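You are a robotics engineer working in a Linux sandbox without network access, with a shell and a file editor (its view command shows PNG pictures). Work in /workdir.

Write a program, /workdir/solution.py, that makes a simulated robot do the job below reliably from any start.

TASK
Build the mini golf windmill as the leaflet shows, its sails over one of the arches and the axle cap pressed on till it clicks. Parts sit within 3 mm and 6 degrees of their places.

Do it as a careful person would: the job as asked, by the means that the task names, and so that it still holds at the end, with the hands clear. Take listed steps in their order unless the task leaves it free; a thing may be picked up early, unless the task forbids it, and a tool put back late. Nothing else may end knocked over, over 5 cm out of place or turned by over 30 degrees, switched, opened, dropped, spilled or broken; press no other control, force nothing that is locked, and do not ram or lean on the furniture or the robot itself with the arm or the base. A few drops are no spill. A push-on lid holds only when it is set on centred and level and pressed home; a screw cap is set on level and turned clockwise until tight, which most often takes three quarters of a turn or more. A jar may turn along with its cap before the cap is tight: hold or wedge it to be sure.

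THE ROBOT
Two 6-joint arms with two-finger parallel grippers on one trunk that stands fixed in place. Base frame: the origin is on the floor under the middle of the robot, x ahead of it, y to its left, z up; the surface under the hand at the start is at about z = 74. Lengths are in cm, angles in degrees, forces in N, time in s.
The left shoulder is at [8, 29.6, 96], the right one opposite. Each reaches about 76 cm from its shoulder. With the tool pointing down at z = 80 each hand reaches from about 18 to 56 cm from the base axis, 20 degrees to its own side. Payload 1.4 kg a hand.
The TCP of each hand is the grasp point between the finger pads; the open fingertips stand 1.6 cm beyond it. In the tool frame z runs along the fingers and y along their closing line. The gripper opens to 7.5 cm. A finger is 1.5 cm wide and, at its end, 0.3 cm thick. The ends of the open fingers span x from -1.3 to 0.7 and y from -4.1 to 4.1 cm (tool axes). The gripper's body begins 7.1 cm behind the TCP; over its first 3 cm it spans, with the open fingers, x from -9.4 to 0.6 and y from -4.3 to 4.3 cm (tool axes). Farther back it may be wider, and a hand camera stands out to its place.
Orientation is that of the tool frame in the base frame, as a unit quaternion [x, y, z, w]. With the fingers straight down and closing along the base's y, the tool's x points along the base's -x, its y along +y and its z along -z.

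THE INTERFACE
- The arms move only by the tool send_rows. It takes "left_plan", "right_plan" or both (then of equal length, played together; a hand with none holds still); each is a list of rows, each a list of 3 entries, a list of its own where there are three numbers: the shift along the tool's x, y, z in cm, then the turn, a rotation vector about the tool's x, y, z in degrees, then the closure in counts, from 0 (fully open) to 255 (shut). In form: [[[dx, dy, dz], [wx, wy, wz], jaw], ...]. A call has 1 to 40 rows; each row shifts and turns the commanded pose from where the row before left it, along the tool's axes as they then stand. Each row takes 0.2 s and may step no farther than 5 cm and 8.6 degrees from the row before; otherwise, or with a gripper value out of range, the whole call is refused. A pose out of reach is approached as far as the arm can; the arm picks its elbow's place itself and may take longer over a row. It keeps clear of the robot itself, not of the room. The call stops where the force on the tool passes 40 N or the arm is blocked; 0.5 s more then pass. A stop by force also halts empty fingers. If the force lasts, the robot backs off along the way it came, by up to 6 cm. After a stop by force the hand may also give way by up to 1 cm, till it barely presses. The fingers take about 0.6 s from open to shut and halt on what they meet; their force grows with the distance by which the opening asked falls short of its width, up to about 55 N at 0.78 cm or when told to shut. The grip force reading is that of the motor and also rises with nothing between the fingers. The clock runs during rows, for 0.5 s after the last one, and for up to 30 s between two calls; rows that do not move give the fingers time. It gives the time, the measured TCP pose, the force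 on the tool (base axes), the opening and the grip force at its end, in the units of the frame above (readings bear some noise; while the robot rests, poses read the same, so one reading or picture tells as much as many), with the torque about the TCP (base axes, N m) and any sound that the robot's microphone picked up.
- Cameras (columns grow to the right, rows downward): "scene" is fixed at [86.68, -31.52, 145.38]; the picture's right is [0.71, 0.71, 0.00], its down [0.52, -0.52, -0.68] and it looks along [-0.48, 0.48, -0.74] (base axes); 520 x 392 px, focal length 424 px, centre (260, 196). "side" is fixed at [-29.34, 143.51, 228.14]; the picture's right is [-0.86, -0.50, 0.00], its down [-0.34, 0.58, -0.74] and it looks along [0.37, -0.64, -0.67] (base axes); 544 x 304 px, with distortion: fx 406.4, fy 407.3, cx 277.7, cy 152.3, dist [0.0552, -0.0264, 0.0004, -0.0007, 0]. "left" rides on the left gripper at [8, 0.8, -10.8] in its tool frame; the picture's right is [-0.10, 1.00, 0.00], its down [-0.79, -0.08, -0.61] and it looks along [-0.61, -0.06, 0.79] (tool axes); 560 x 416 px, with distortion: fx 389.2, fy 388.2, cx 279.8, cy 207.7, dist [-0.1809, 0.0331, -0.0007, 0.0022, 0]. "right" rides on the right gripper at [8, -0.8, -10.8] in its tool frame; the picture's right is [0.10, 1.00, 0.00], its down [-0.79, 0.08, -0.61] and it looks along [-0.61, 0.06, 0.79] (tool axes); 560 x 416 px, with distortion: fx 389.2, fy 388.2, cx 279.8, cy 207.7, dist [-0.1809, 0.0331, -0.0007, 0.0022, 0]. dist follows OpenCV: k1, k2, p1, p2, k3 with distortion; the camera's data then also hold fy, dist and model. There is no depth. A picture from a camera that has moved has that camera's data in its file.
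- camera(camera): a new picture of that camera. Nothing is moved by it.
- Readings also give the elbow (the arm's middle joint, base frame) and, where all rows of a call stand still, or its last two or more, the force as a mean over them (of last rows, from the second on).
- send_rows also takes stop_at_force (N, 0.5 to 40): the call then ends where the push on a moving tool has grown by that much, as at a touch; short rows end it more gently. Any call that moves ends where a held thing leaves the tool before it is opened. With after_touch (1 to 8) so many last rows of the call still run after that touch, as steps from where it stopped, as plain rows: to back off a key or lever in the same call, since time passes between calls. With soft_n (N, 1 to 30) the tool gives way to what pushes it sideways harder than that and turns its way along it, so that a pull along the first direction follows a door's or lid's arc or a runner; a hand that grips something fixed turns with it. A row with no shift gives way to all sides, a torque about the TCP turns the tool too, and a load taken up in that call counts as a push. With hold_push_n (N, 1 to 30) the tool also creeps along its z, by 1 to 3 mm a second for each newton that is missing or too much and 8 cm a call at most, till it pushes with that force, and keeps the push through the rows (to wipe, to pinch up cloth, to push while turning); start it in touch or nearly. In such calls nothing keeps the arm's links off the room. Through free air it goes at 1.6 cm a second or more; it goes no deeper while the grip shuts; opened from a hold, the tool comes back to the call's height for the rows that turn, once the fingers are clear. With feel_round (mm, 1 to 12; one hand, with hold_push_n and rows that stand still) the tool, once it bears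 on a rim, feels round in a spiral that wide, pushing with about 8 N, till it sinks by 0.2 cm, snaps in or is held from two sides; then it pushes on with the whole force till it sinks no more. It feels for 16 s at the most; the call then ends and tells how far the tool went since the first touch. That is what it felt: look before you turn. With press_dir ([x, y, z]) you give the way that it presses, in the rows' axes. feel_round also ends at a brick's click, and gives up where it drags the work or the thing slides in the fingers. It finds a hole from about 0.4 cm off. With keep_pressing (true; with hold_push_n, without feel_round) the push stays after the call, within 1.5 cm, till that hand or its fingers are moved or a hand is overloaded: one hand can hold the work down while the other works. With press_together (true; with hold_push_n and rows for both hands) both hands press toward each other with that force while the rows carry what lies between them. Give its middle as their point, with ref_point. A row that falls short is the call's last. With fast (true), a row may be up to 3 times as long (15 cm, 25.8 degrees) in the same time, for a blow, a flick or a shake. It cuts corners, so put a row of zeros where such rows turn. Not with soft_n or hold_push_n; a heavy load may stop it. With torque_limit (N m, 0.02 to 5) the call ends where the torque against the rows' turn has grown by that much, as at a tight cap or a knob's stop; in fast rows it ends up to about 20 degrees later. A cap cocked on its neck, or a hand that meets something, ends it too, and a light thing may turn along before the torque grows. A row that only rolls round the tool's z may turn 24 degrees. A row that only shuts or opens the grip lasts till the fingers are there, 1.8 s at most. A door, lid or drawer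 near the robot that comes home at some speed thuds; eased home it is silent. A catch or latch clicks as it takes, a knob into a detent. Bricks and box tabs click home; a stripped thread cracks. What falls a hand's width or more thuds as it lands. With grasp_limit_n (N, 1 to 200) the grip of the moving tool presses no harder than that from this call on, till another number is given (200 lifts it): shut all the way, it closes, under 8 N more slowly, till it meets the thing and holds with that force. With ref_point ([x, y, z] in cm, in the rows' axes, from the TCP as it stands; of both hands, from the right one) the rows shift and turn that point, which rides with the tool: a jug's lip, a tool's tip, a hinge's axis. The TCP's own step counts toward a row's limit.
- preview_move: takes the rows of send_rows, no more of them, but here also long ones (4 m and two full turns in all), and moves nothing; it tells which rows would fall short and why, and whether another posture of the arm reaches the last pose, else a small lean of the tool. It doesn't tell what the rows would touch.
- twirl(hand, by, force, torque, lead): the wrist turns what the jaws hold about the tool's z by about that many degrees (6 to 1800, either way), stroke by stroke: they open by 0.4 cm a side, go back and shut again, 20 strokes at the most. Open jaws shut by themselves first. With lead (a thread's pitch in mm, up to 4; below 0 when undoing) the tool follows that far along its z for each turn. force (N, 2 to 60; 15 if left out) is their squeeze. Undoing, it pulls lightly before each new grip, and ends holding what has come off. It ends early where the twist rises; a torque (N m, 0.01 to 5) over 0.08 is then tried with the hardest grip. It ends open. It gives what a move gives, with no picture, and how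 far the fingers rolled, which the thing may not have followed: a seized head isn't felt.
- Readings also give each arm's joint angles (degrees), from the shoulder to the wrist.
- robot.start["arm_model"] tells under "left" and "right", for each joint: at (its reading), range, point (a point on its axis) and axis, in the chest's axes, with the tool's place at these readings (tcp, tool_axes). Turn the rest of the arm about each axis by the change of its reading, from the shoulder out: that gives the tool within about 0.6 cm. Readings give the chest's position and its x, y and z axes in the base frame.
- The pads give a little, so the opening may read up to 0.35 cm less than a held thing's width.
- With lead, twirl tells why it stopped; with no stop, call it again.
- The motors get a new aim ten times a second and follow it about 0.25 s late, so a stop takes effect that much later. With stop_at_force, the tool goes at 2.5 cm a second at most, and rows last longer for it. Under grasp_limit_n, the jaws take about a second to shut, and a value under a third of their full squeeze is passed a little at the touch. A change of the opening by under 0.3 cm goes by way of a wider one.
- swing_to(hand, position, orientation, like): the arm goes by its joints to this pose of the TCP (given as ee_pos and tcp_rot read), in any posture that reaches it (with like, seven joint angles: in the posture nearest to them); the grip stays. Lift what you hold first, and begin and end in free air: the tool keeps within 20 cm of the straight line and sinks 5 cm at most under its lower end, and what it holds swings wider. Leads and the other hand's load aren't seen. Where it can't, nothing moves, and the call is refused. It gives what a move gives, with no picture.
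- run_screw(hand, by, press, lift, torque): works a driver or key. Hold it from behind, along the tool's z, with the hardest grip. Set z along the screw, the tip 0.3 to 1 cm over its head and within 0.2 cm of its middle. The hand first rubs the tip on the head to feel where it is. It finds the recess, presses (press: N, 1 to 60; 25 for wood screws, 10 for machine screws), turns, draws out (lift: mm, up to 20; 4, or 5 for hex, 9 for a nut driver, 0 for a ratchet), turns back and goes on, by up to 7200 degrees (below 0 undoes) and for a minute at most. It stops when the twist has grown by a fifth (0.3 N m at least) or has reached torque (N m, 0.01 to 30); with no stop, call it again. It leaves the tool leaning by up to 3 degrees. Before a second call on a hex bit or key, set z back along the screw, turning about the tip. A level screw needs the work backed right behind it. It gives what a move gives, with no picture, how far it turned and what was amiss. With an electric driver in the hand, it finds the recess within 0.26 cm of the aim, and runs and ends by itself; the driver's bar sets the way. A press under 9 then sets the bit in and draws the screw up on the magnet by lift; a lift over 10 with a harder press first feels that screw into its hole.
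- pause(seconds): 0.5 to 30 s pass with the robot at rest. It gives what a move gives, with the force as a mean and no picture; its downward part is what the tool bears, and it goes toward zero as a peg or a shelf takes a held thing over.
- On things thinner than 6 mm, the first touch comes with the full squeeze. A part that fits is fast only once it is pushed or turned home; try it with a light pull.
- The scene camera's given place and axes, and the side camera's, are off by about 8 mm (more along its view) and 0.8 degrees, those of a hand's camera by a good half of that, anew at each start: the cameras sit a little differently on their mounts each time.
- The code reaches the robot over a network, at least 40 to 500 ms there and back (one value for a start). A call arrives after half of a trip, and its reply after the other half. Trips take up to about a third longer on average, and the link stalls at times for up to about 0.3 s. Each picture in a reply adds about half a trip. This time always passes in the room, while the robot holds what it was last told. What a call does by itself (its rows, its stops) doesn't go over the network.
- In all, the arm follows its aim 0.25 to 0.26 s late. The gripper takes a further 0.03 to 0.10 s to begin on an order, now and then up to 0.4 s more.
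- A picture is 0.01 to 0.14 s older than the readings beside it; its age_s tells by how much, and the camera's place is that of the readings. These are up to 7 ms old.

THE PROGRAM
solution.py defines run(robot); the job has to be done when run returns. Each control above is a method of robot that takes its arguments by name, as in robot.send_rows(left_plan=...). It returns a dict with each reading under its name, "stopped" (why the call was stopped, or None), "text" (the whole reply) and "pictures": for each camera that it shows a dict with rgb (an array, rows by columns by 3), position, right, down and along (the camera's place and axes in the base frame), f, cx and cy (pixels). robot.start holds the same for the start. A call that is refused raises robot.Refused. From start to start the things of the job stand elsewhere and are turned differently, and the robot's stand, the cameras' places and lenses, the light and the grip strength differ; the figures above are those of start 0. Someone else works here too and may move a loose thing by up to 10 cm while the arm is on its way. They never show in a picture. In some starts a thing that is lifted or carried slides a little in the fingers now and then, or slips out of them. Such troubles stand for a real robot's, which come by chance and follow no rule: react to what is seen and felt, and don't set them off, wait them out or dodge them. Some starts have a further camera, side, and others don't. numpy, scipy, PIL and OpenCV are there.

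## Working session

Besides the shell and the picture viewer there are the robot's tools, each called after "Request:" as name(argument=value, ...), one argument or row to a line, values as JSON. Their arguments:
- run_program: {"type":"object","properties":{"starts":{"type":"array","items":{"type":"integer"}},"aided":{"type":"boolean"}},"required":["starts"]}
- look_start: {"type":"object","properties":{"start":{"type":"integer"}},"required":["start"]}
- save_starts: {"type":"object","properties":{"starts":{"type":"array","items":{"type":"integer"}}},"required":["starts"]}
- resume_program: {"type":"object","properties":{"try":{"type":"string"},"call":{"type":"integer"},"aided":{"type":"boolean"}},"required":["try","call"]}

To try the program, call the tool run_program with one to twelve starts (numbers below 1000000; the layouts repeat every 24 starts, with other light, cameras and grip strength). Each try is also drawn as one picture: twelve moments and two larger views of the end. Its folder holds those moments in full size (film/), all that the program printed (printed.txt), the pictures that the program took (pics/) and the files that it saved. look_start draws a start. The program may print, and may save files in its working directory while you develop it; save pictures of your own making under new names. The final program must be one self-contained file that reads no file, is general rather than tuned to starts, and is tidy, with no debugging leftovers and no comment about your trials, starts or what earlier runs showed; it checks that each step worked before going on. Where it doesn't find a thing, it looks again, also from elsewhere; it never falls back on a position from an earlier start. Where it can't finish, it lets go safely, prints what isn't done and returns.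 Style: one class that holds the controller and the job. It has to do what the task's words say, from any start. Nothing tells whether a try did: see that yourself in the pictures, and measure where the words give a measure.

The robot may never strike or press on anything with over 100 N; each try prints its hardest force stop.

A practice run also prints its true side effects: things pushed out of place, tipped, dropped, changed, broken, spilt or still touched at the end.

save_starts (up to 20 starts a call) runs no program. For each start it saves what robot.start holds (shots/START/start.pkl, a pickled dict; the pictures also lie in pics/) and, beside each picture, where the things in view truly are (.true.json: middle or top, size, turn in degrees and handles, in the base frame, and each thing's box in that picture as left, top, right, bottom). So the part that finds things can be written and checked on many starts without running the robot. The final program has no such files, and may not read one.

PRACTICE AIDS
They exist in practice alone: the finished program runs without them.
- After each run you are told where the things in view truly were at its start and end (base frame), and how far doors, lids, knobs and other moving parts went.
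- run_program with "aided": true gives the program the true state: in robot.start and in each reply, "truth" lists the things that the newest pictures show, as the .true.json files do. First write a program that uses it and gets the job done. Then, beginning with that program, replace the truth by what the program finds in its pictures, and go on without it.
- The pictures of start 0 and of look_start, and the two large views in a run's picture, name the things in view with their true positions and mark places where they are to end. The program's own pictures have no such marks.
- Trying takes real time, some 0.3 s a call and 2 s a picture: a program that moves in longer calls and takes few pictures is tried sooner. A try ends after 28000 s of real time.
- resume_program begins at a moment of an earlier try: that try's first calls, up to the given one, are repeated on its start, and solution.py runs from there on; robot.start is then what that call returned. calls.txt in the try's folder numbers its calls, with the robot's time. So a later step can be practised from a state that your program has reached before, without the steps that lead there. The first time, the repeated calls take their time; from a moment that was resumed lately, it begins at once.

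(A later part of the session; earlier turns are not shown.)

Request:
run_program(
  starts=[149,153,161,162,163,164,166,156],
)

```text
start 149: the program ran to its end; ended at 1204 s after 972 calls; force stops 0; side effects: none; picture: runs/040_start149/film.png
truly, at the start (base frame, cm): plain mill wall middle [47.0, 27.0, 80.0], turned 0.0 degrees; arched mill wall middle [28.5, 24.0, 78.7], turned -90.0 degrees; plain mill wall middle [47.0, 21.0, 80.0], turned 0.0 degrees; arched mill wall middle [34.5, 24.0, 78.7], turned -90.0 degrees; mill deck middle [48.0, -15.5, 76.0], turned -90.0 degrees; tower tube middle [21.8, 13.4, 78.8], turned -55.0 degrees; mill head middle [29.2, 5.5, 78.9], turned -90.0 degrees; cork spacer middle [32.2, 11.7, 75.4], turned 148.0 degrees; sail cross middle [32.5, -15.0, 75.5], turned -90.0 degrees; yellow axle cap middle [20.7, -0.1, 74.6], turned -94.0 degrees; green long-sleeved shirt middle [38.1, 45.1, 76.6], its own corners (two of the hem, then the upper outer ends) [[33.5, 44.5, 74.3], [33.0, 48.9, 74.1], [40.6, 51.2, 75.6], [46.0, 41.5, 74.4]], the middle of its top edge [41.4, 54.9, 74.2], 17% lying open; windmill base middle [45.5, 4.0, 75.5], turned -90.0 degrees; windmill work board middle [39.0, 4.0, 75.5], turned -90.0 degrees; red t-shirt middle [35.2, -38.0, 76.2], its own corners (two of the hem, then the upper outer ends) [[30.1, -40.4, 74.3], [35.6, -37.4, 74.2], [38.4, -44.2, 74.1], [30.8, -26.5, 74.1]], the middle of its top edge [39.7, -34.5, 74.2], 22% lying open
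truly, at the end (base frame, cm): plain mill wall middle [45.6, 7.8, 80.2], turned 0.0 degrees; arched mill wall middle [42.3, 3.9, 80.1], turned -90.0 degrees; plain mill wall middle [45.6, 0.2, 80.2], turned 0.0 degrees; arched mill wall middle [48.8, 4.0, 80.1], turned -90.0 degrees; mill deck middle [45.6, 3.9, 85.3], turned -90.0 degrees; tower tube middle [45.7, 3.9, 89.0], turned 8.0 degrees; mill head middle [43.3, 3.9, 95.3], turned -90.0 degrees; cork spacer middle [42.3, 4.0, 95.4], turned 90.0 degrees; sail cross middle [40.6, 3.9, 95.4], turned 91.0 degrees; yellow axle cap middle [38.9, 3.9, 95.5], turned -90.0 degrees; red t-shirt middle [35.2, -38.0, 76.2], its own corners (two of the hem, then the upper outer ends) [[30.1, -40.4, 74.3], [35.6, -37.4, 74.2], [38.4, -44.2, 74.1], [30.8, -26.5, 74.1]], the middle of its top edge [39.7, -34.5, 74.2], 22% lying open; green long-sleeved shirt middle [38.1, 45.1, 76.6], its own corners (two of the hem, then the upper outer ends) [[33.5, 44.5, 74.3], [33.0, 48.9, 74.1], [40.6, 51.2, 75.6], [46.0, 41.5, 74.4]], the middle of its top edge [41.4, 54.9, 74.2], 17% lying open; folded t-shirt middle [61.1, -35.0, 77.1], turned -89.0 degrees; windmill work board middle [39.0, 4.0, 75.5], turned -90.0 degrees; folded t-shirt middle [61.0, -35.9, 75.0], turned -91.0 degrees; windmill base middle [45.5, 4.0, 75.5], turned -90.0 degrees
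Setback: the fingers met something on their way to the cap
FOUND cap [-18.21  -4.1    0.02] [ 0.13 -0.01  0.99] False 
RETRY cap 1.0 [0.99 0.06 0.85]
SOUND heard: snap
FOUND cap [ 0.62  0.   21.6 ] [ 1.    0.02 -0.05] True 
SKEW 0.1
The windmill is built.
t 1203.6 cpu 64

start 153: the program ran to its end; ended at 1258 s after 1041 calls; force stops 0; side effects: none; picture: runs/040_start153/film.png
truly, at the start (base frame, cm): plain mill wall middle [52.0, 22.0, 80.0], turned 0.0 degrees; arched mill wall middle [33.5, 19.0, 78.7], turned -90.0 degrees; plain mill wall middle [52.0, 16.0, 80.0], turned 0.0 degrees; arched mill wall middle [39.5, 19.0, 78.7], turned -90.0 degrees; mill deck middle [53.0, -20.5, 76.0], turned -90.0 degrees; tower tube middle [35.5, 8.5, 79.1], turned -90.0 degrees; mill head middle [34.2, 0.5, 78.9], turned -90.0 degrees; cork spacer middle [26.8, -0.9, 74.8], turned 179.0 degrees; sail cross middle [34.7, -19.6, 75.5], turned -90.0 degrees; yellow axle cap middle [39.4, -7.4, 75.2], turned -135.0 degrees; windmill work board middle [44.0, -1.0, 75.5], turned -90.0 degrees; windmill base middle [50.5, -1.0, 75.5], turned -90.0 degrees; green long-sleeved shirt middle [43.1, 40.1, 76.6], its own corners (two of the hem, then the upper outer ends) [[38.5, 39.5, 74.3], [38.0, 43.9, 74.1], [45.6, 46.2, 75.6], [51.0, 36.5, 74.4]], the middle of its top edge [46.4, 49.9, 74.2], 17% lying open; red t-shirt middle [40.2, -43.0, 76.2], its own corners (two of the hem, then the upper outer ends) [[35.1, -45.3, 74.3], [40.6, -42.4, 74.2], [43.4, -49.2, 74.1], [35.8, -31.5, 74.1]], the middle of its top edge [44.7, -39.5, 74.2], 22% lying open
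truly, at the end (base frame, cm): plain mill wall middle [49.8, 3.3, 80.2], turned 2.0 degrees; arched mill wall middle [46.7, -0.6, 80.1], turned -88.0 degrees; plain mill wall middle [50.1, -4.3, 80.2], turned 2.0 degrees; arched mill wall middle [53.1, -0.4, 80.1], turned -88.0 degrees; mill deck middle [50.0, -0.4, 85.3], turned -88.0 degrees; tower tube middle [50.1, -0.4, 89.0], turned -133.0 degrees; mill head middle [47.8, -0.4, 95.3], turned -89.0 degrees; cork spacer middle [46.8, -0.4, 95.4], turned -89.0 degrees; sail cross middle [45.1, -0.4, 95.4], turned 91.0 degrees; yellow axle cap middle [43.4, -0.5, 95.5], turned 91.0 degrees; green long-sleeved shirt middle [43.1, 40.1, 76.6], its own corners (two of the hem, then the upper outer ends) [[38.5, 39.5, 74.3], [38.0, 43.9, 74.1], [45.6, 46.2, 75.6], [51.0, 36.5, 74.4]], the middle of its top edge [46.4, 49.9, 74.2], 17% lying open; red t-shirt middle [40.2, -43.0, 76.2], its own corners (two of the hem, then the upper outer ends) [[35.1, -45.3, 74.3], [40.6, -42.4, 74.2], [43.4, -49.2, 74.1], [35.8, -31.5, 74.1]], the middle of its top edge [44.7, -39.5, 74.2], 22% lying open; folded t-shirt middle [66.1, -40.0, 77.1], turned -89.0 degrees; folded t-shirt middle [66.0, -40.8, 75.0], turned -91.0 degrees; windmill work board middle [43.3, -0.6, 75.5], turned -89.0 degrees
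FOUND second plain wall [6.55 3.84 2.46] [0.01 0.01 1.  ] True 
RETRY first arched wall 3.75 [3.85 0.31 4.23]
RETRY first arched wall 3.75 [3.76 0.38 1.41]
RETRY first arched wall 3.75 [5.1  0.04 0.16]
RETRY first arched wall 3.75 [5.61 0.31 1.67]
FOUND first arched wall [9.72 0.08 2.47] [ 0.01 -0.    1.  ] False 
Setback: the spacer isn't seen where it was
FOUND spacer [-16.51   0.16   0.83] [0.01 0.   1.  ] False 
SOUND heard: snap
SKEW 1.0
The windmill is built.
t 1257.4 cpu 69

start 161: the program ran to its end; ended at 989 s after 860 calls; force stops 0; side effects: none; picture: runs/040_start161/film.png
truly, at the start (base frame, cm): plain mill wall middle [47.0, 27.0, 80.0], turned 0.0 degrees; arched mill wall middle [28.5, 24.0, 78.7], turned -90.0 degrees; plain mill wall middle [47.0, 21.0, 80.0], turned 0.0 degrees; arched mill wall middle [34.5, 24.0, 78.7], turned -90.0 degrees; mill deck middle [48.0, -15.5, 76.0], turned -90.0 degrees; tower tube middle [30.5, 13.5, 79.1], turned -90.0 degrees; mill head middle [29.2, 5.5, 78.9], turned -90.0 degrees; cork spacer middle [20.6, 18.8, 74.8], turned -156.0 degrees; sail cross middle [32.5, -15.0, 75.5], turned -90.0 degrees; yellow axle cap middle [22.5, 13.7, 74.6], turned 138.0 degrees; windmill base middle [45.5, 4.0, 75.5], turned -90.0 degrees; windmill work board middle [39.0, 4.0, 75.5], turned -90.0 degrees; red t-shirt middle [35.2, -38.0, 76.2], its own corners (two of the hem, then the upper outer ends) [[30.1, -40.3, 74.3], [35.6, -37.4, 74.2], [38.4, -44.2, 74.1], [30.8, -26.5, 74.1]], the middle of its top edge [39.7, -34.5, 74.2], 22% lying open; green long-sleeved shirt middle [38.1, 45.1, 76.6], its own corners (two of the hem, then the upper outer ends) [[33.5, 44.5, 74.3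], [33.0, 48.9, 74.1], [40.6, 51.2, 75.6], [46.0, 41.5, 74.4]], the middle of its top edge [41.4, 54.9, 74.2], 17% lying open; windmill leaflet middle [67.3, 4.4, 87.3], turned -86.0 degrees; folded t-shirt middle [61.1, -35.0, 77.1], turned -89.0 degrees
truly, at the end (base frame, cm): plain mill wall middle [45.5, 7.8, 80.2], turned 0.0 degrees; arched mill wall middle [42.3, 4.0, 80.1], turned -90.0 degrees; plain mill wall middle [45.5, 0.2, 80.2], turned 0.0 degrees; arched mill wall middle [48.7, 4.0, 80.1], turned -90.0 degrees; mill deck middle [45.5, 3.9, 85.3], turned -91.0 degrees; tower tube middle [45.6, 3.9, 89.0], turned -15.0 degrees; mill head middle [43.2, 3.9, 95.3], turned -92.0 degrees; cork spacer middle [42.2, 4.0, 95.4], turned -92.0 degrees; sail cross middle [40.5, 4.0, 95.4], turned 88.0 degrees; yellow axle cap middle [38.8, 4.1, 95.5], turned 88.0 degrees; red t-shirt middle [35.2, -38.0, 76.2], its own corners (two of the hem, then the upper outer ends) [[30.1, -40.3, 74.3], [35.6, -37.4, 74.2], [38.4, -44.2, 74.1], [30.8, -26.5, 74.1]], the middle of its top edge [39.7, -34.5, 74.2], 22% lying open; green long-sleeved shirt middle [38.1, 45.1, 76.6], its own corners (two of the hem, then the upper outer ends) [[33.5, 44.5, 74.3], [33.0, 48.9, 74.1], [40.6, 51.2, 75.6], [46.0, 41.5, 74.4]], the middle of its top edge [41.4, 54.9, 74.2], 17% lying open; folded t-shirt middle [61.1, -35.0, 77.1], turned -89.0 degrees; folded t-shirt middle [61.0, -35.8, 75.0], turned -91.0 degrees; windmill work board middle [39.0, 4.0, 75.5], turned -90.0 degrees; windmill base middle [45.5, 4.0, 75.5], turned -90.0 degrees
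SOUND heard: snap
FOUND cap [ 0.53  0.07 21.55] [ 0.87  0.49 -0.06] True 
SKEW 1.9
The windmill is built.
t 989.2 cpu 60

start 162: the program ran to its end; ended at 1000 s after 999 calls; force stops 0; side effects: none; picture: runs/040_start162/film.png
truly, at the start (base frame, cm): plain mill wall middle [47.0, 32.0, 80.0], turned 0.0 degrees; arched mill wall middle [28.5, 29.0, 78.7], turned -90.0 degrees; plain mill wall middle [47.0, 26.0, 80.0], turned 0.0 degrees; arched mill wall middle [34.5, 29.0, 78.7], turned -90.0 degrees; mill deck middle [48.0, -10.5, 76.0], turned -90.0 degrees; tower tube middle [33.7, 3.7, 79.1], turned 84.0 degrees; mill head middle [29.2, 10.5, 78.9], turned -90.0 degrees; cork spacer middle [20.7, 10.8, 74.8], turned -109.0 degrees; sail cross middle [32.5, -10.0, 75.5], turned -90.0 degrees; yellow axle cap middle [21.2, -3.6, 74.6], turned 30.0 degrees; windmill work board middle [39.0, 9.0, 75.5], turned -90.0 degrees; windmill base middle [45.5, 9.0, 75.5], turned -90.0 degrees; green long-sleeved shirt middle [38.1, 50.1, 76.6], its own corners (two of the hem, then the upper outer ends) [[33.5, 49.5, 74.3], [33.0, 53.9, 74.1], [40.6, 56.2, 75.6], [46.0, 46.5, 74.4]], the middle of its top edge [41.4, 59.9, 74.2], 17% lying open; red t-shirt middle [35.2, -33.0, 76.2], its own corners (two of the hem, then the upper outer ends) [[30.1, -35.4, 74.3], [35.6, -32.4, 74.2], [38.4, -39.2, 74.1], [30.8, -21.5, 74.1]], the middle of its top edge [39.7, -29.5, 74.2], 22% lying open; windmill leaflet middle [67.8, 12.2, 87.3], turned -88.0 degrees
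truly, at the end (base frame, cm): plain mill wall middle [45.5, 12.8, 80.2], turned 0.0 degrees; arched mill wall middle [42.3, 9.0, 80.1], turned -90.0 degrees; plain mill wall middle [45.5, 5.2, 80.2], turned 0.0 degrees; arched mill wall middle [48.7, 9.0, 80.1], turned -90.0 degrees; mill deck middle [45.6, 9.0, 85.3], turned -90.0 degrees; tower tube middle [45.6, 9.0, 89.0], turned 132.0 degrees; mill head middle [43.4, 9.1, 95.3], turned -91.0 degrees; cork spacer middle [42.4, 9.1, 95.4], turned -91.0 degrees; sail cross middle [40.7, 9.1, 95.4], turned 89.0 degrees; yellow axle cap middle [38.9, 9.1, 95.5], turned -91.0 degrees; red t-shirt middle [35.2, -33.0, 76.2], its own corners (two of the hem, then the upper outer ends) [[30.1, -35.4, 74.3], [35.6, -32.4, 74.2], [38.4, -39.2, 74.1], [30.8, -21.5, 74.1]], the middle of its top edge [39.7, -29.5, 74.2], 22% lying open; green long-sleeved shirt middle [38.1, 50.1, 76.6], its own corners (two of the hem, then the upper outer ends) [[33.5, 49.5, 74.3], [33.0, 53.9, 74.1], [40.6, 56.2, 75.6], [46.0, 46.5, 74.4]], the middle of its top edge [41.4, 59.9, 74.2], 17% lying open; windmill work board middle [39.0, 9.0, 75.5], turned -90.0 degrees; folded t-shirt middle [61.1, -30.0, 77.1], turned -89.0 degrees; folded t-shirt middle [61.0, -30.9, 75.0], turned -91.0 degrees; windmill base middle [45.5, 9.0, 75.5], turned -90.0 degrees
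RETRY second plain wall 1.1 [1.05 0.27 0.54]
SOUND heard: snap
SKEW -4.5
SKEW 0.5
The windmill is built.
t 1000.4 cpu 65

start 163: the program ran to its end; ended at 953 s after 914 calls; force stops 0; side effects: none; picture: runs/040_start163/film.png
truly, at the start (base frame, cm): plain mill wall middle [52.0, 17.0, 80.0], turned 0.0 degrees; arched mill wall middle [33.5, 14.0, 78.7], turned -90.0 degrees; plain mill wall middle [52.0, 11.0, 80.0], turned 0.0 degrees; arched mill wall middle [39.5, 14.0, 78.7], turned -90.0 degrees; mill deck middle [53.0, -25.5, 76.0], turned -90.0 degrees; tower tube middle [26.4, 12.8, 78.5], turned 133.0 degrees; mill head middle [34.2, -4.5, 78.9], turned -90.0 degrees; cork spacer middle [39.3, 23.0, 74.8], turned -178.0 degrees; sail cross middle [37.5, -25.0, 75.5], turned -90.0 degrees; yellow axle cap middle [25.9, -20.9, 74.6], turned -3.0 degrees; windmill work board middle [44.0, -6.0, 75.5], turned -90.0 degrees; windmill base middle [50.5, -6.0, 75.5], turned -90.0 degrees; green long-sleeved shirt middle [43.1, 35.1, 76.6], its own corners (two of the hem, then the upper outer ends) [[38.5, 34.5, 74.3], [38.0, 38.9, 74.1], [45.6, 41.2, 75.6], [51.0, 31.5, 74.4]], the middle of its top edge [46.4, 44.9, 74.2], 17% lying open; red t-shirt middle [40.2, -48.0, 76.2], its own corners (two of the hem, then the upper outer ends) [[35.1, -50.4, 74.3], [40.6, -47.4, 74.2], [43.4, -54.2, 74.1], [35.8, -36.5, 74.1]], the middle of its top edge [44.7, -44.5, 74.2], 22% lying open; windmill leaflet middle [72.9, -5.3, 87.3], turned -85.0 degrees; folded t-shirt middle [66.1, -45.0, 77.1], turned -89.0 degrees
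truly, at the end (base frame, cm): plain mill wall middle [50.6, -2.2, 80.2], turned 0.0 degrees; arched mill wall middle [47.3, -6.0, 80.1], turned -90.0 degrees; plain mill wall middle [50.6, -9.8, 80.2], turned 0.0 degrees; arched mill wall middle [53.7, -6.0, 80.1], turned -90.0 degrees; mill deck middle [50.6, -6.0, 85.3], turned -90.0 degrees; tower tube middle [50.6, -6.0, 89.0], turned 72.0 degrees; mill head middle [48.3, -5.9, 95.3], turned -92.0 degrees; cork spacer middle [47.3, -5.9, 95.4], turned -92.0 degrees; sail cross middle [45.6, -5.8, 95.4], turned 88.0 degrees; yellow axle cap middle [43.8, -5.8, 95.5], turned -92.0 degrees; green long-sleeved shirt middle [43.1, 35.1, 76.6], its own corners (two of the hem, then the upper outer ends) [[38.5, 34.5, 74.3], [38.0, 38.9, 74.1], [45.6, 41.2, 75.6], [51.0, 31.5, 74.4]], the middle of its top edge [46.4, 44.9, 74.2], 17% lying open; red t-shirt middle [40.2, -48.0, 76.2], its own corners (two of the hem, then the upper outer ends) [[35.1, -50.4, 74.3], [40.6, -47.4, 74.2], [43.4, -54.2, 74.1], [35.8, -36.5, 74.1]], the middle of its top edge [44.7, -44.5, 74.2], 22% lying open; folded t-shirt middle [66.1, -45.0, 77.1], turned -89.0 degrees; folded t-shirt middle [66.0, -45.9, 75.0], turned -91.0 degrees; windmill base middle [50.5, -6.0, 75.5], turned -90.0 degrees
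Setback: the spacer isn't seen where it was
FOUND spacer [-4.71 28.97  0.79] [0.01 0.   1.  ] True 
RETRY spacer 4.6 [4.62 0.27 3.11]
SOUND heard: snap
SKEW 2.1
The windmill is built.
t 952.5 cpu 59

start 164: the program ran to its end; ended at 1054 s after 839 calls; force stops 0; side effects: none; picture: runs/040_start164/film.png
truly, at the start (base frame, cm): plain mill wall middle [57.0, 32.0, 80.0], turned 0.0 degrees; arched mill wall middle [38.5, 29.0, 78.7], turned -90.0 degrees; plain mill wall middle [57.0, 26.0, 80.0], turned 0.0 degrees; arched mill wall middle [44.5, 29.0, 78.7], turned -90.0 degrees; mill deck middle [58.0, -10.5, 76.0], turned -90.0 degrees; tower tube middle [44.0, 17.4, 79.1], turned 82.0 degrees; mill head middle [39.2, 10.5, 78.9], turned -90.0 degrees; cork spacer middle [30.6, 17.0, 74.8], turned -78.0 degrees; sail cross middle [42.5, -10.0, 75.5], turned -90.0 degrees; yellow axle cap middle [31.0, 0.7, 74.6], turned -106.0 degrees; green long-sleeved shirt middle [48.1, 50.1, 76.6], its own corners (two of the hem, then the upper outer ends) [[43.5, 49.5, 74.3], [43.0, 53.9, 74.1], [50.6, 56.2, 75.6], [56.0, 46.5, 74.4]], the middle of its top edge [51.4, 59.9, 74.2], 17% lying open; windmill work board middle [49.0, 9.0, 75.5], turned -90.0 degrees; windmill base middle [55.5, 9.0, 75.5], turned -90.0 degrees; red t-shirt middle [45.2, -33.0, 76.2], its own corners (two of the hem, then the upper outer ends) [[40.1, -35.4, 74.3], [45.6, -32.4, 74.2], [48.4, -39.2, 74.1], [40.8, -21.5, 74.1]], the middle of its top edge [49.7, -29.5, 74.2], 22% lying open
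truly, at the end (base frame, cm): plain mill wall middle [55.6, 12.8, 80.2], turned 0.0 degrees; arched mill wall middle [52.3, 9.0, 80.1], turned -90.0 degrees; plain mill wall middle [55.6, 5.2, 80.2], turned 0.0 degrees; arched mill wall middle [58.7, 9.0, 80.1], turned -90.0 degrees; mill deck middle [55.7, 9.0, 85.3], turned -90.0 degrees; tower tube middle [55.7, 9.0, 89.0], turned 130.0 degrees; mill head middle [53.5, 9.0, 95.3], turned -89.0 degrees; cork spacer middle [52.5, 8.9, 95.4], turned 91.0 degrees; sail cross middle [50.7, 8.9, 95.4], turned 91.0 degrees; yellow axle cap middle [49.0, 8.9, 95.5], turned 91.0 degrees; red t-shirt middle [45.2, -33.0, 76.2], its own corners (two of the hem, then the upper outer ends) [[40.1, -35.4, 74.3], [45.6, -32.4, 74.2], [48.4, -39.2, 74.1], [40.8, -21.5, 74.1]], the middle of its top edge [49.7, -29.5, 74.2], 22% lying open; green long-sleeved shirt middle [48.1, 50.1, 76.6], its own corners (two of the hem, then the upper outer ends) [[43.5, 49.5, 74.3], [43.0, 53.9, 74.1], [50.6, 56.2, 75.6], [56.0, 46.5, 74.4]], the middle of its top edge [51.4, 59.9, 74.2], 17% lying open; windmill work board middle [49.0, 9.0, 75.5], turned -90.0 degrees; windmill base middle [55.5, 9.0, 75.5], turned -90.0 degrees; folded t-shirt middle [71.1, -30.0, 77.1], turned -89.0 degrees; folded t-shirt middle [71.0, -30.9, 75.0], turned -91.0 degrees
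FOUND first arched wall [9.74 0.03 2.46] [ 0.01 -0.    1.  ] False 
SOUND heard: snap
SKEW -1.0
The windmill is built.
t 1053.5 cpu 57

start 166: the program ran to its end; ended at 1008 s after 860 calls; force stops 0; side effects: none; picture: runs/040_start166/film.png
truly, at the start (base frame, cm): plain mill wall middle [52.0, 17.0, 80.0], turned 0.0 degrees; arched mill wall middle [33.5, 14.0, 78.7], turned -90.0 degrees; plain mill wall middle [52.0, 11.0, 80.0], turned 0.0 degrees; arched mill wall middle [39.5, 14.0, 78.7], turned -90.0 degrees; mill deck middle [53.0, -25.5, 76.0], turned -90.0 degrees; tower tube middle [35.7, 4.7, 79.1], turned -94.0 degrees; mill head middle [34.2, -4.5, 78.9], turned -90.0 degrees; cork spacer middle [27.0, 16.5, 74.8], turned 88.0 degrees; sail cross middle [32.1, -24.4, 75.5], turned -84.0 degrees; yellow axle cap middle [44.6, -23.6, 75.2], turned -136.0 degrees; green long-sleeved shirt middle [43.1, 35.1, 76.6], its own corners (two of the hem, then the upper outer ends) [[38.5, 34.5, 74.3], [38.0, 38.9, 74.1], [45.6, 41.2, 75.6], [51.0, 31.5, 74.4]], the middle of its top edge [46.4, 44.9, 74.2], 17% lying open; windmill base middle [50.5, -6.0, 75.5], turned -90.0 degrees; windmill work board middle [44.0, -6.0, 75.5], turned -90.0 degrees; red t-shirt middle [40.2, -48.0, 76.2], its own corners (two of the hem, then the upper outer ends) [[35.1, -50.4, 74.3], [40.6, -47.4, 74.2], [43.4, -54.2, 74.1], [35.8, -36.5, 74.1]], the middle of its top edge [44.7, -44.5, 74.2], 22% lying open; windmill leaflet middle [73.3, -10.7, 87.3], turned -86.0 degrees
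truly, at the end (base frame, cm): plain mill wall middle [50.6, -2.2, 80.2], turned 0.0 degrees; arched mill wall middle [47.3, -6.0, 80.1], turned -90.0 degrees; plain mill wall middle [50.6, -9.8, 80.2], turned 0.0 degrees; arched mill wall middle [53.7, -6.0, 80.1], turned -90.0 degrees; mill deck middle [50.7, -5.9, 85.3], turned -90.0 degrees; tower tube middle [50.7, -5.9, 89.0], turned -139.0 degrees; mill head middle [48.4, -5.9, 95.3], turned -91.0 degrees; cork spacer middle [47.4, -5.9, 95.4], turned 89.0 degrees; sail cross middle [45.7, -5.9, 95.4], turned 89.0 degrees; yellow axle cap middle [44.0, -5.9, 95.5], turned -91.0 degrees; green long-sleeved shirt middle [43.1, 35.1, 76.6], its own corners (two of the hem, then the upper outer ends) [[38.5, 34.5, 74.3], [38.0, 38.9, 74.1], [45.6, 41.2, 75.6], [51.0, 31.5, 74.4]], the middle of its top edge [46.4, 44.9, 74.2], 17% lying open; red t-shirt middle [40.2, -48.0, 76.2], its own corners (two of the hem, then the upper outer ends) [[35.1, -50.4, 74.3], [40.6, -47.4, 74.2], [43.4, -54.2, 74.1], [35.8, -36.5, 74.1]], the middle of its top edge [44.7, -44.5, 74.2], 22% lying open; folded t-shirt middle [66.1, -45.0, 77.1], turned -89.0 degrees; folded t-shirt middle [66.0, -45.9, 75.0], turned -91.0 degrees; windmill base middle [50.5, -6.0, 75.5], turned -90.0 degrees
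SOUND heard: snap
SKEW 1.2
The windmill is built.
t 1007.6 cpu 61

start 156: the program ran to its end; ended at 911 s after 835 calls; force stops 0; side effects: none; picture: runs/040_start156/film.png
truly, at the start (base frame, cm): plain mill wall middle [42.0, 32.0, 80.0], turned 0.0 degrees; arched mill wall middle [23.5, 29.0, 78.7], turned -90.0 degrees; plain mill wall middle [42.0, 26.0, 80.0], turned 0.0 degrees; arched mill wall middle [29.5, 29.0, 78.7], turned -90.0 degrees; mill deck middle [43.0, -10.5, 76.0], turned -90.0 degrees; tower tube middle [23.3, 17.8, 79.1], turned 51.0 degrees; mill head middle [24.2, 10.5, 78.9], turned -90.0 degrees; cork spacer middle [17.2, 17.1, 74.8], turned 174.0 degrees; sail cross middle [27.5, -10.0, 75.5], turned -90.0 degrees; yellow axle cap middle [20.2, 5.0, 75.2], turned 109.0 degrees; windmill work board middle [34.0, 9.0, 75.5], turned -90.0 degrees; windmill base middle [40.5, 9.0, 75.5], turned -90.0 degrees; green long-sleeved shirt middle [33.1, 50.1, 76.6], its own corners (two of the hem, then the upper outer ends) [[28.5, 49.5, 74.3], [28.0, 53.9, 74.1], [35.6, 56.2, 75.6], [41.0, 46.5, 74.4]], the middle of its top edge [36.4, 59.9, 74.2], 17% lying open; windmill leaflet middle [63.9, 10.4, 87.3], turned -97.0 degrees; red t-shirt middle [30.2, -33.0, 76.2], its own corners (two of the hem, then the upper outer ends) [[25.1, -35.3, 74.3], [30.6, -32.4, 74.2], [33.4, -39.2, 74.1], [25.8, -21.5, 74.1]], the middle of its top edge [34.7, -29.5, 74.2], 22% lying open; folded t-shirt middle [56.1, -30.0, 77.1], turned -89.0 degrees
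truly, at the end (base frame, cm): plain mill wall middle [40.6, 12.8, 80.2], turned 0.0 degrees; arched mill wall middle [37.3, 9.0, 80.1], turned -90.0 degrees; plain mill wall middle [40.6, 5.2, 80.2], turned 0.0 degrees; arched mill wall middle [43.7, 9.0, 80.1], turned -90.0 degrees; mill deck middle [40.6, 9.1, 85.3], turned -90.0 degrees; tower tube middle [40.7, 9.0, 89.0], turned -21.0 degrees; mill head middle [38.4, 9.1, 95.3], turned -89.0 degrees; cork spacer middle [37.4, 9.1, 95.4], turned 91.0 degrees; sail cross middle [35.7, 9.1, 95.4], turned 91.0 degrees; yellow axle cap middle [34.0, 9.0, 95.5], turned 91.0 degrees; red t-shirt middle [30.2, -33.0, 76.2], its own corners (two of the hem, then the upper outer ends) [[25.1, -35.3, 74.3], [30.6, -32.4, 74.2], [33.4, -39.2, 74.1], [25.8, -21.5, 74.1]], the middle of its top edge [34.7, -29.5, 74.2], 22% lying open; green long-sleeved shirt middle [33.1, 50.1, 76.6], its own corners (two of the hem, then the upper outer ends) [[28.5, 49.5, 74.3], [28.0, 53.9, 74.1], [35.6, 56.2, 75.6], [41.0, 46.5, 74.4]], the middle of its top edge [36.4, 59.9, 74.2], 17% lying open; folded t-shirt middle [56.1, -30.0, 77.1], turned -89.0 degrees; windmill work board middle [34.0, 9.0, 75.5], turned -90.0 degrees; folded t-shirt middle [56.0, -30.8, 75.0], turned -91.0 degrees; windmill base middle [40.5, 9.0, 75.5], turned -90.0 degrees
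SOUND heard: snap
SKEW -0.8
The windmill is built.
t 910.5 cpu 59
```

```bash
cd /workdir; ls; cp -r src old/src_1345; wc -l src/*; cat build.py
```

```text
_all.py
armdata.pkl
build.py
cal.pkl
dbg.py
dev.py
e1.py
e2.py
e3.py
e4.py
ed.py
fing.pkl
kin.py
lg.sh
lib0.py
looks.py
m1.py
m2.py
m3.py
m4.py
m5.py
m6.py
m7.py
m8.py
m9.py
mont.py
old
pics
plot.py
runs
seg.sh
shots
show.py
slides.py
solution.py
src
src_old
start0
t1.py
t10.py
t11.py
t12.py
t13.py
t14.py
t15.py
t16.py
t17.py
t18.py
t19.py
t2.py
t20.py
t21.py
t22.py
t23.py
t24.py
t25.py
t26.py
t27.py
t28.py
t29.py
t3.py
t30.py
t31.py
t32.py
t33.py
t34.py
t35.py
t36.py
t37.py
t38.py
t39.py
t4.py
t40.py
t41.py
t42.py
t43.py
t44.py
t5.py
t6.py
t7.py
t8.py
t9.py
v
   129 src/a_geom.py
    30 src/b_colour.py
   113 src/c_solid.py
    76 src/d_kit.py
   257 src/e_arm.py
   257 src/f_see.py
   131 src/g_parts.py
   501 src/h_class.py
   661 src/i_job.py
  2155 total
import sys,glob
src=''.join(open(f).read() for f in sorted(glob.glob('/workdir/src/*.py')))
if sys.argv[1]=='final': src=''.join(l for l in src.splitlines(True) if not l.rstrip().endswith('#dbg'))
else:
    src+=open('dbg.py').read()+open(sys.argv[1]).read()
    if len(sys.argv)>2: src+='\nRESUME=%r\n'%('/workdir/'+sys.argv[2])
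    if len(sys.argv)>3: src+='STOP=%s\n'%sys.argv[3]
compile(src,'solution.py','exec');open('solution.py','w').write(src)
```

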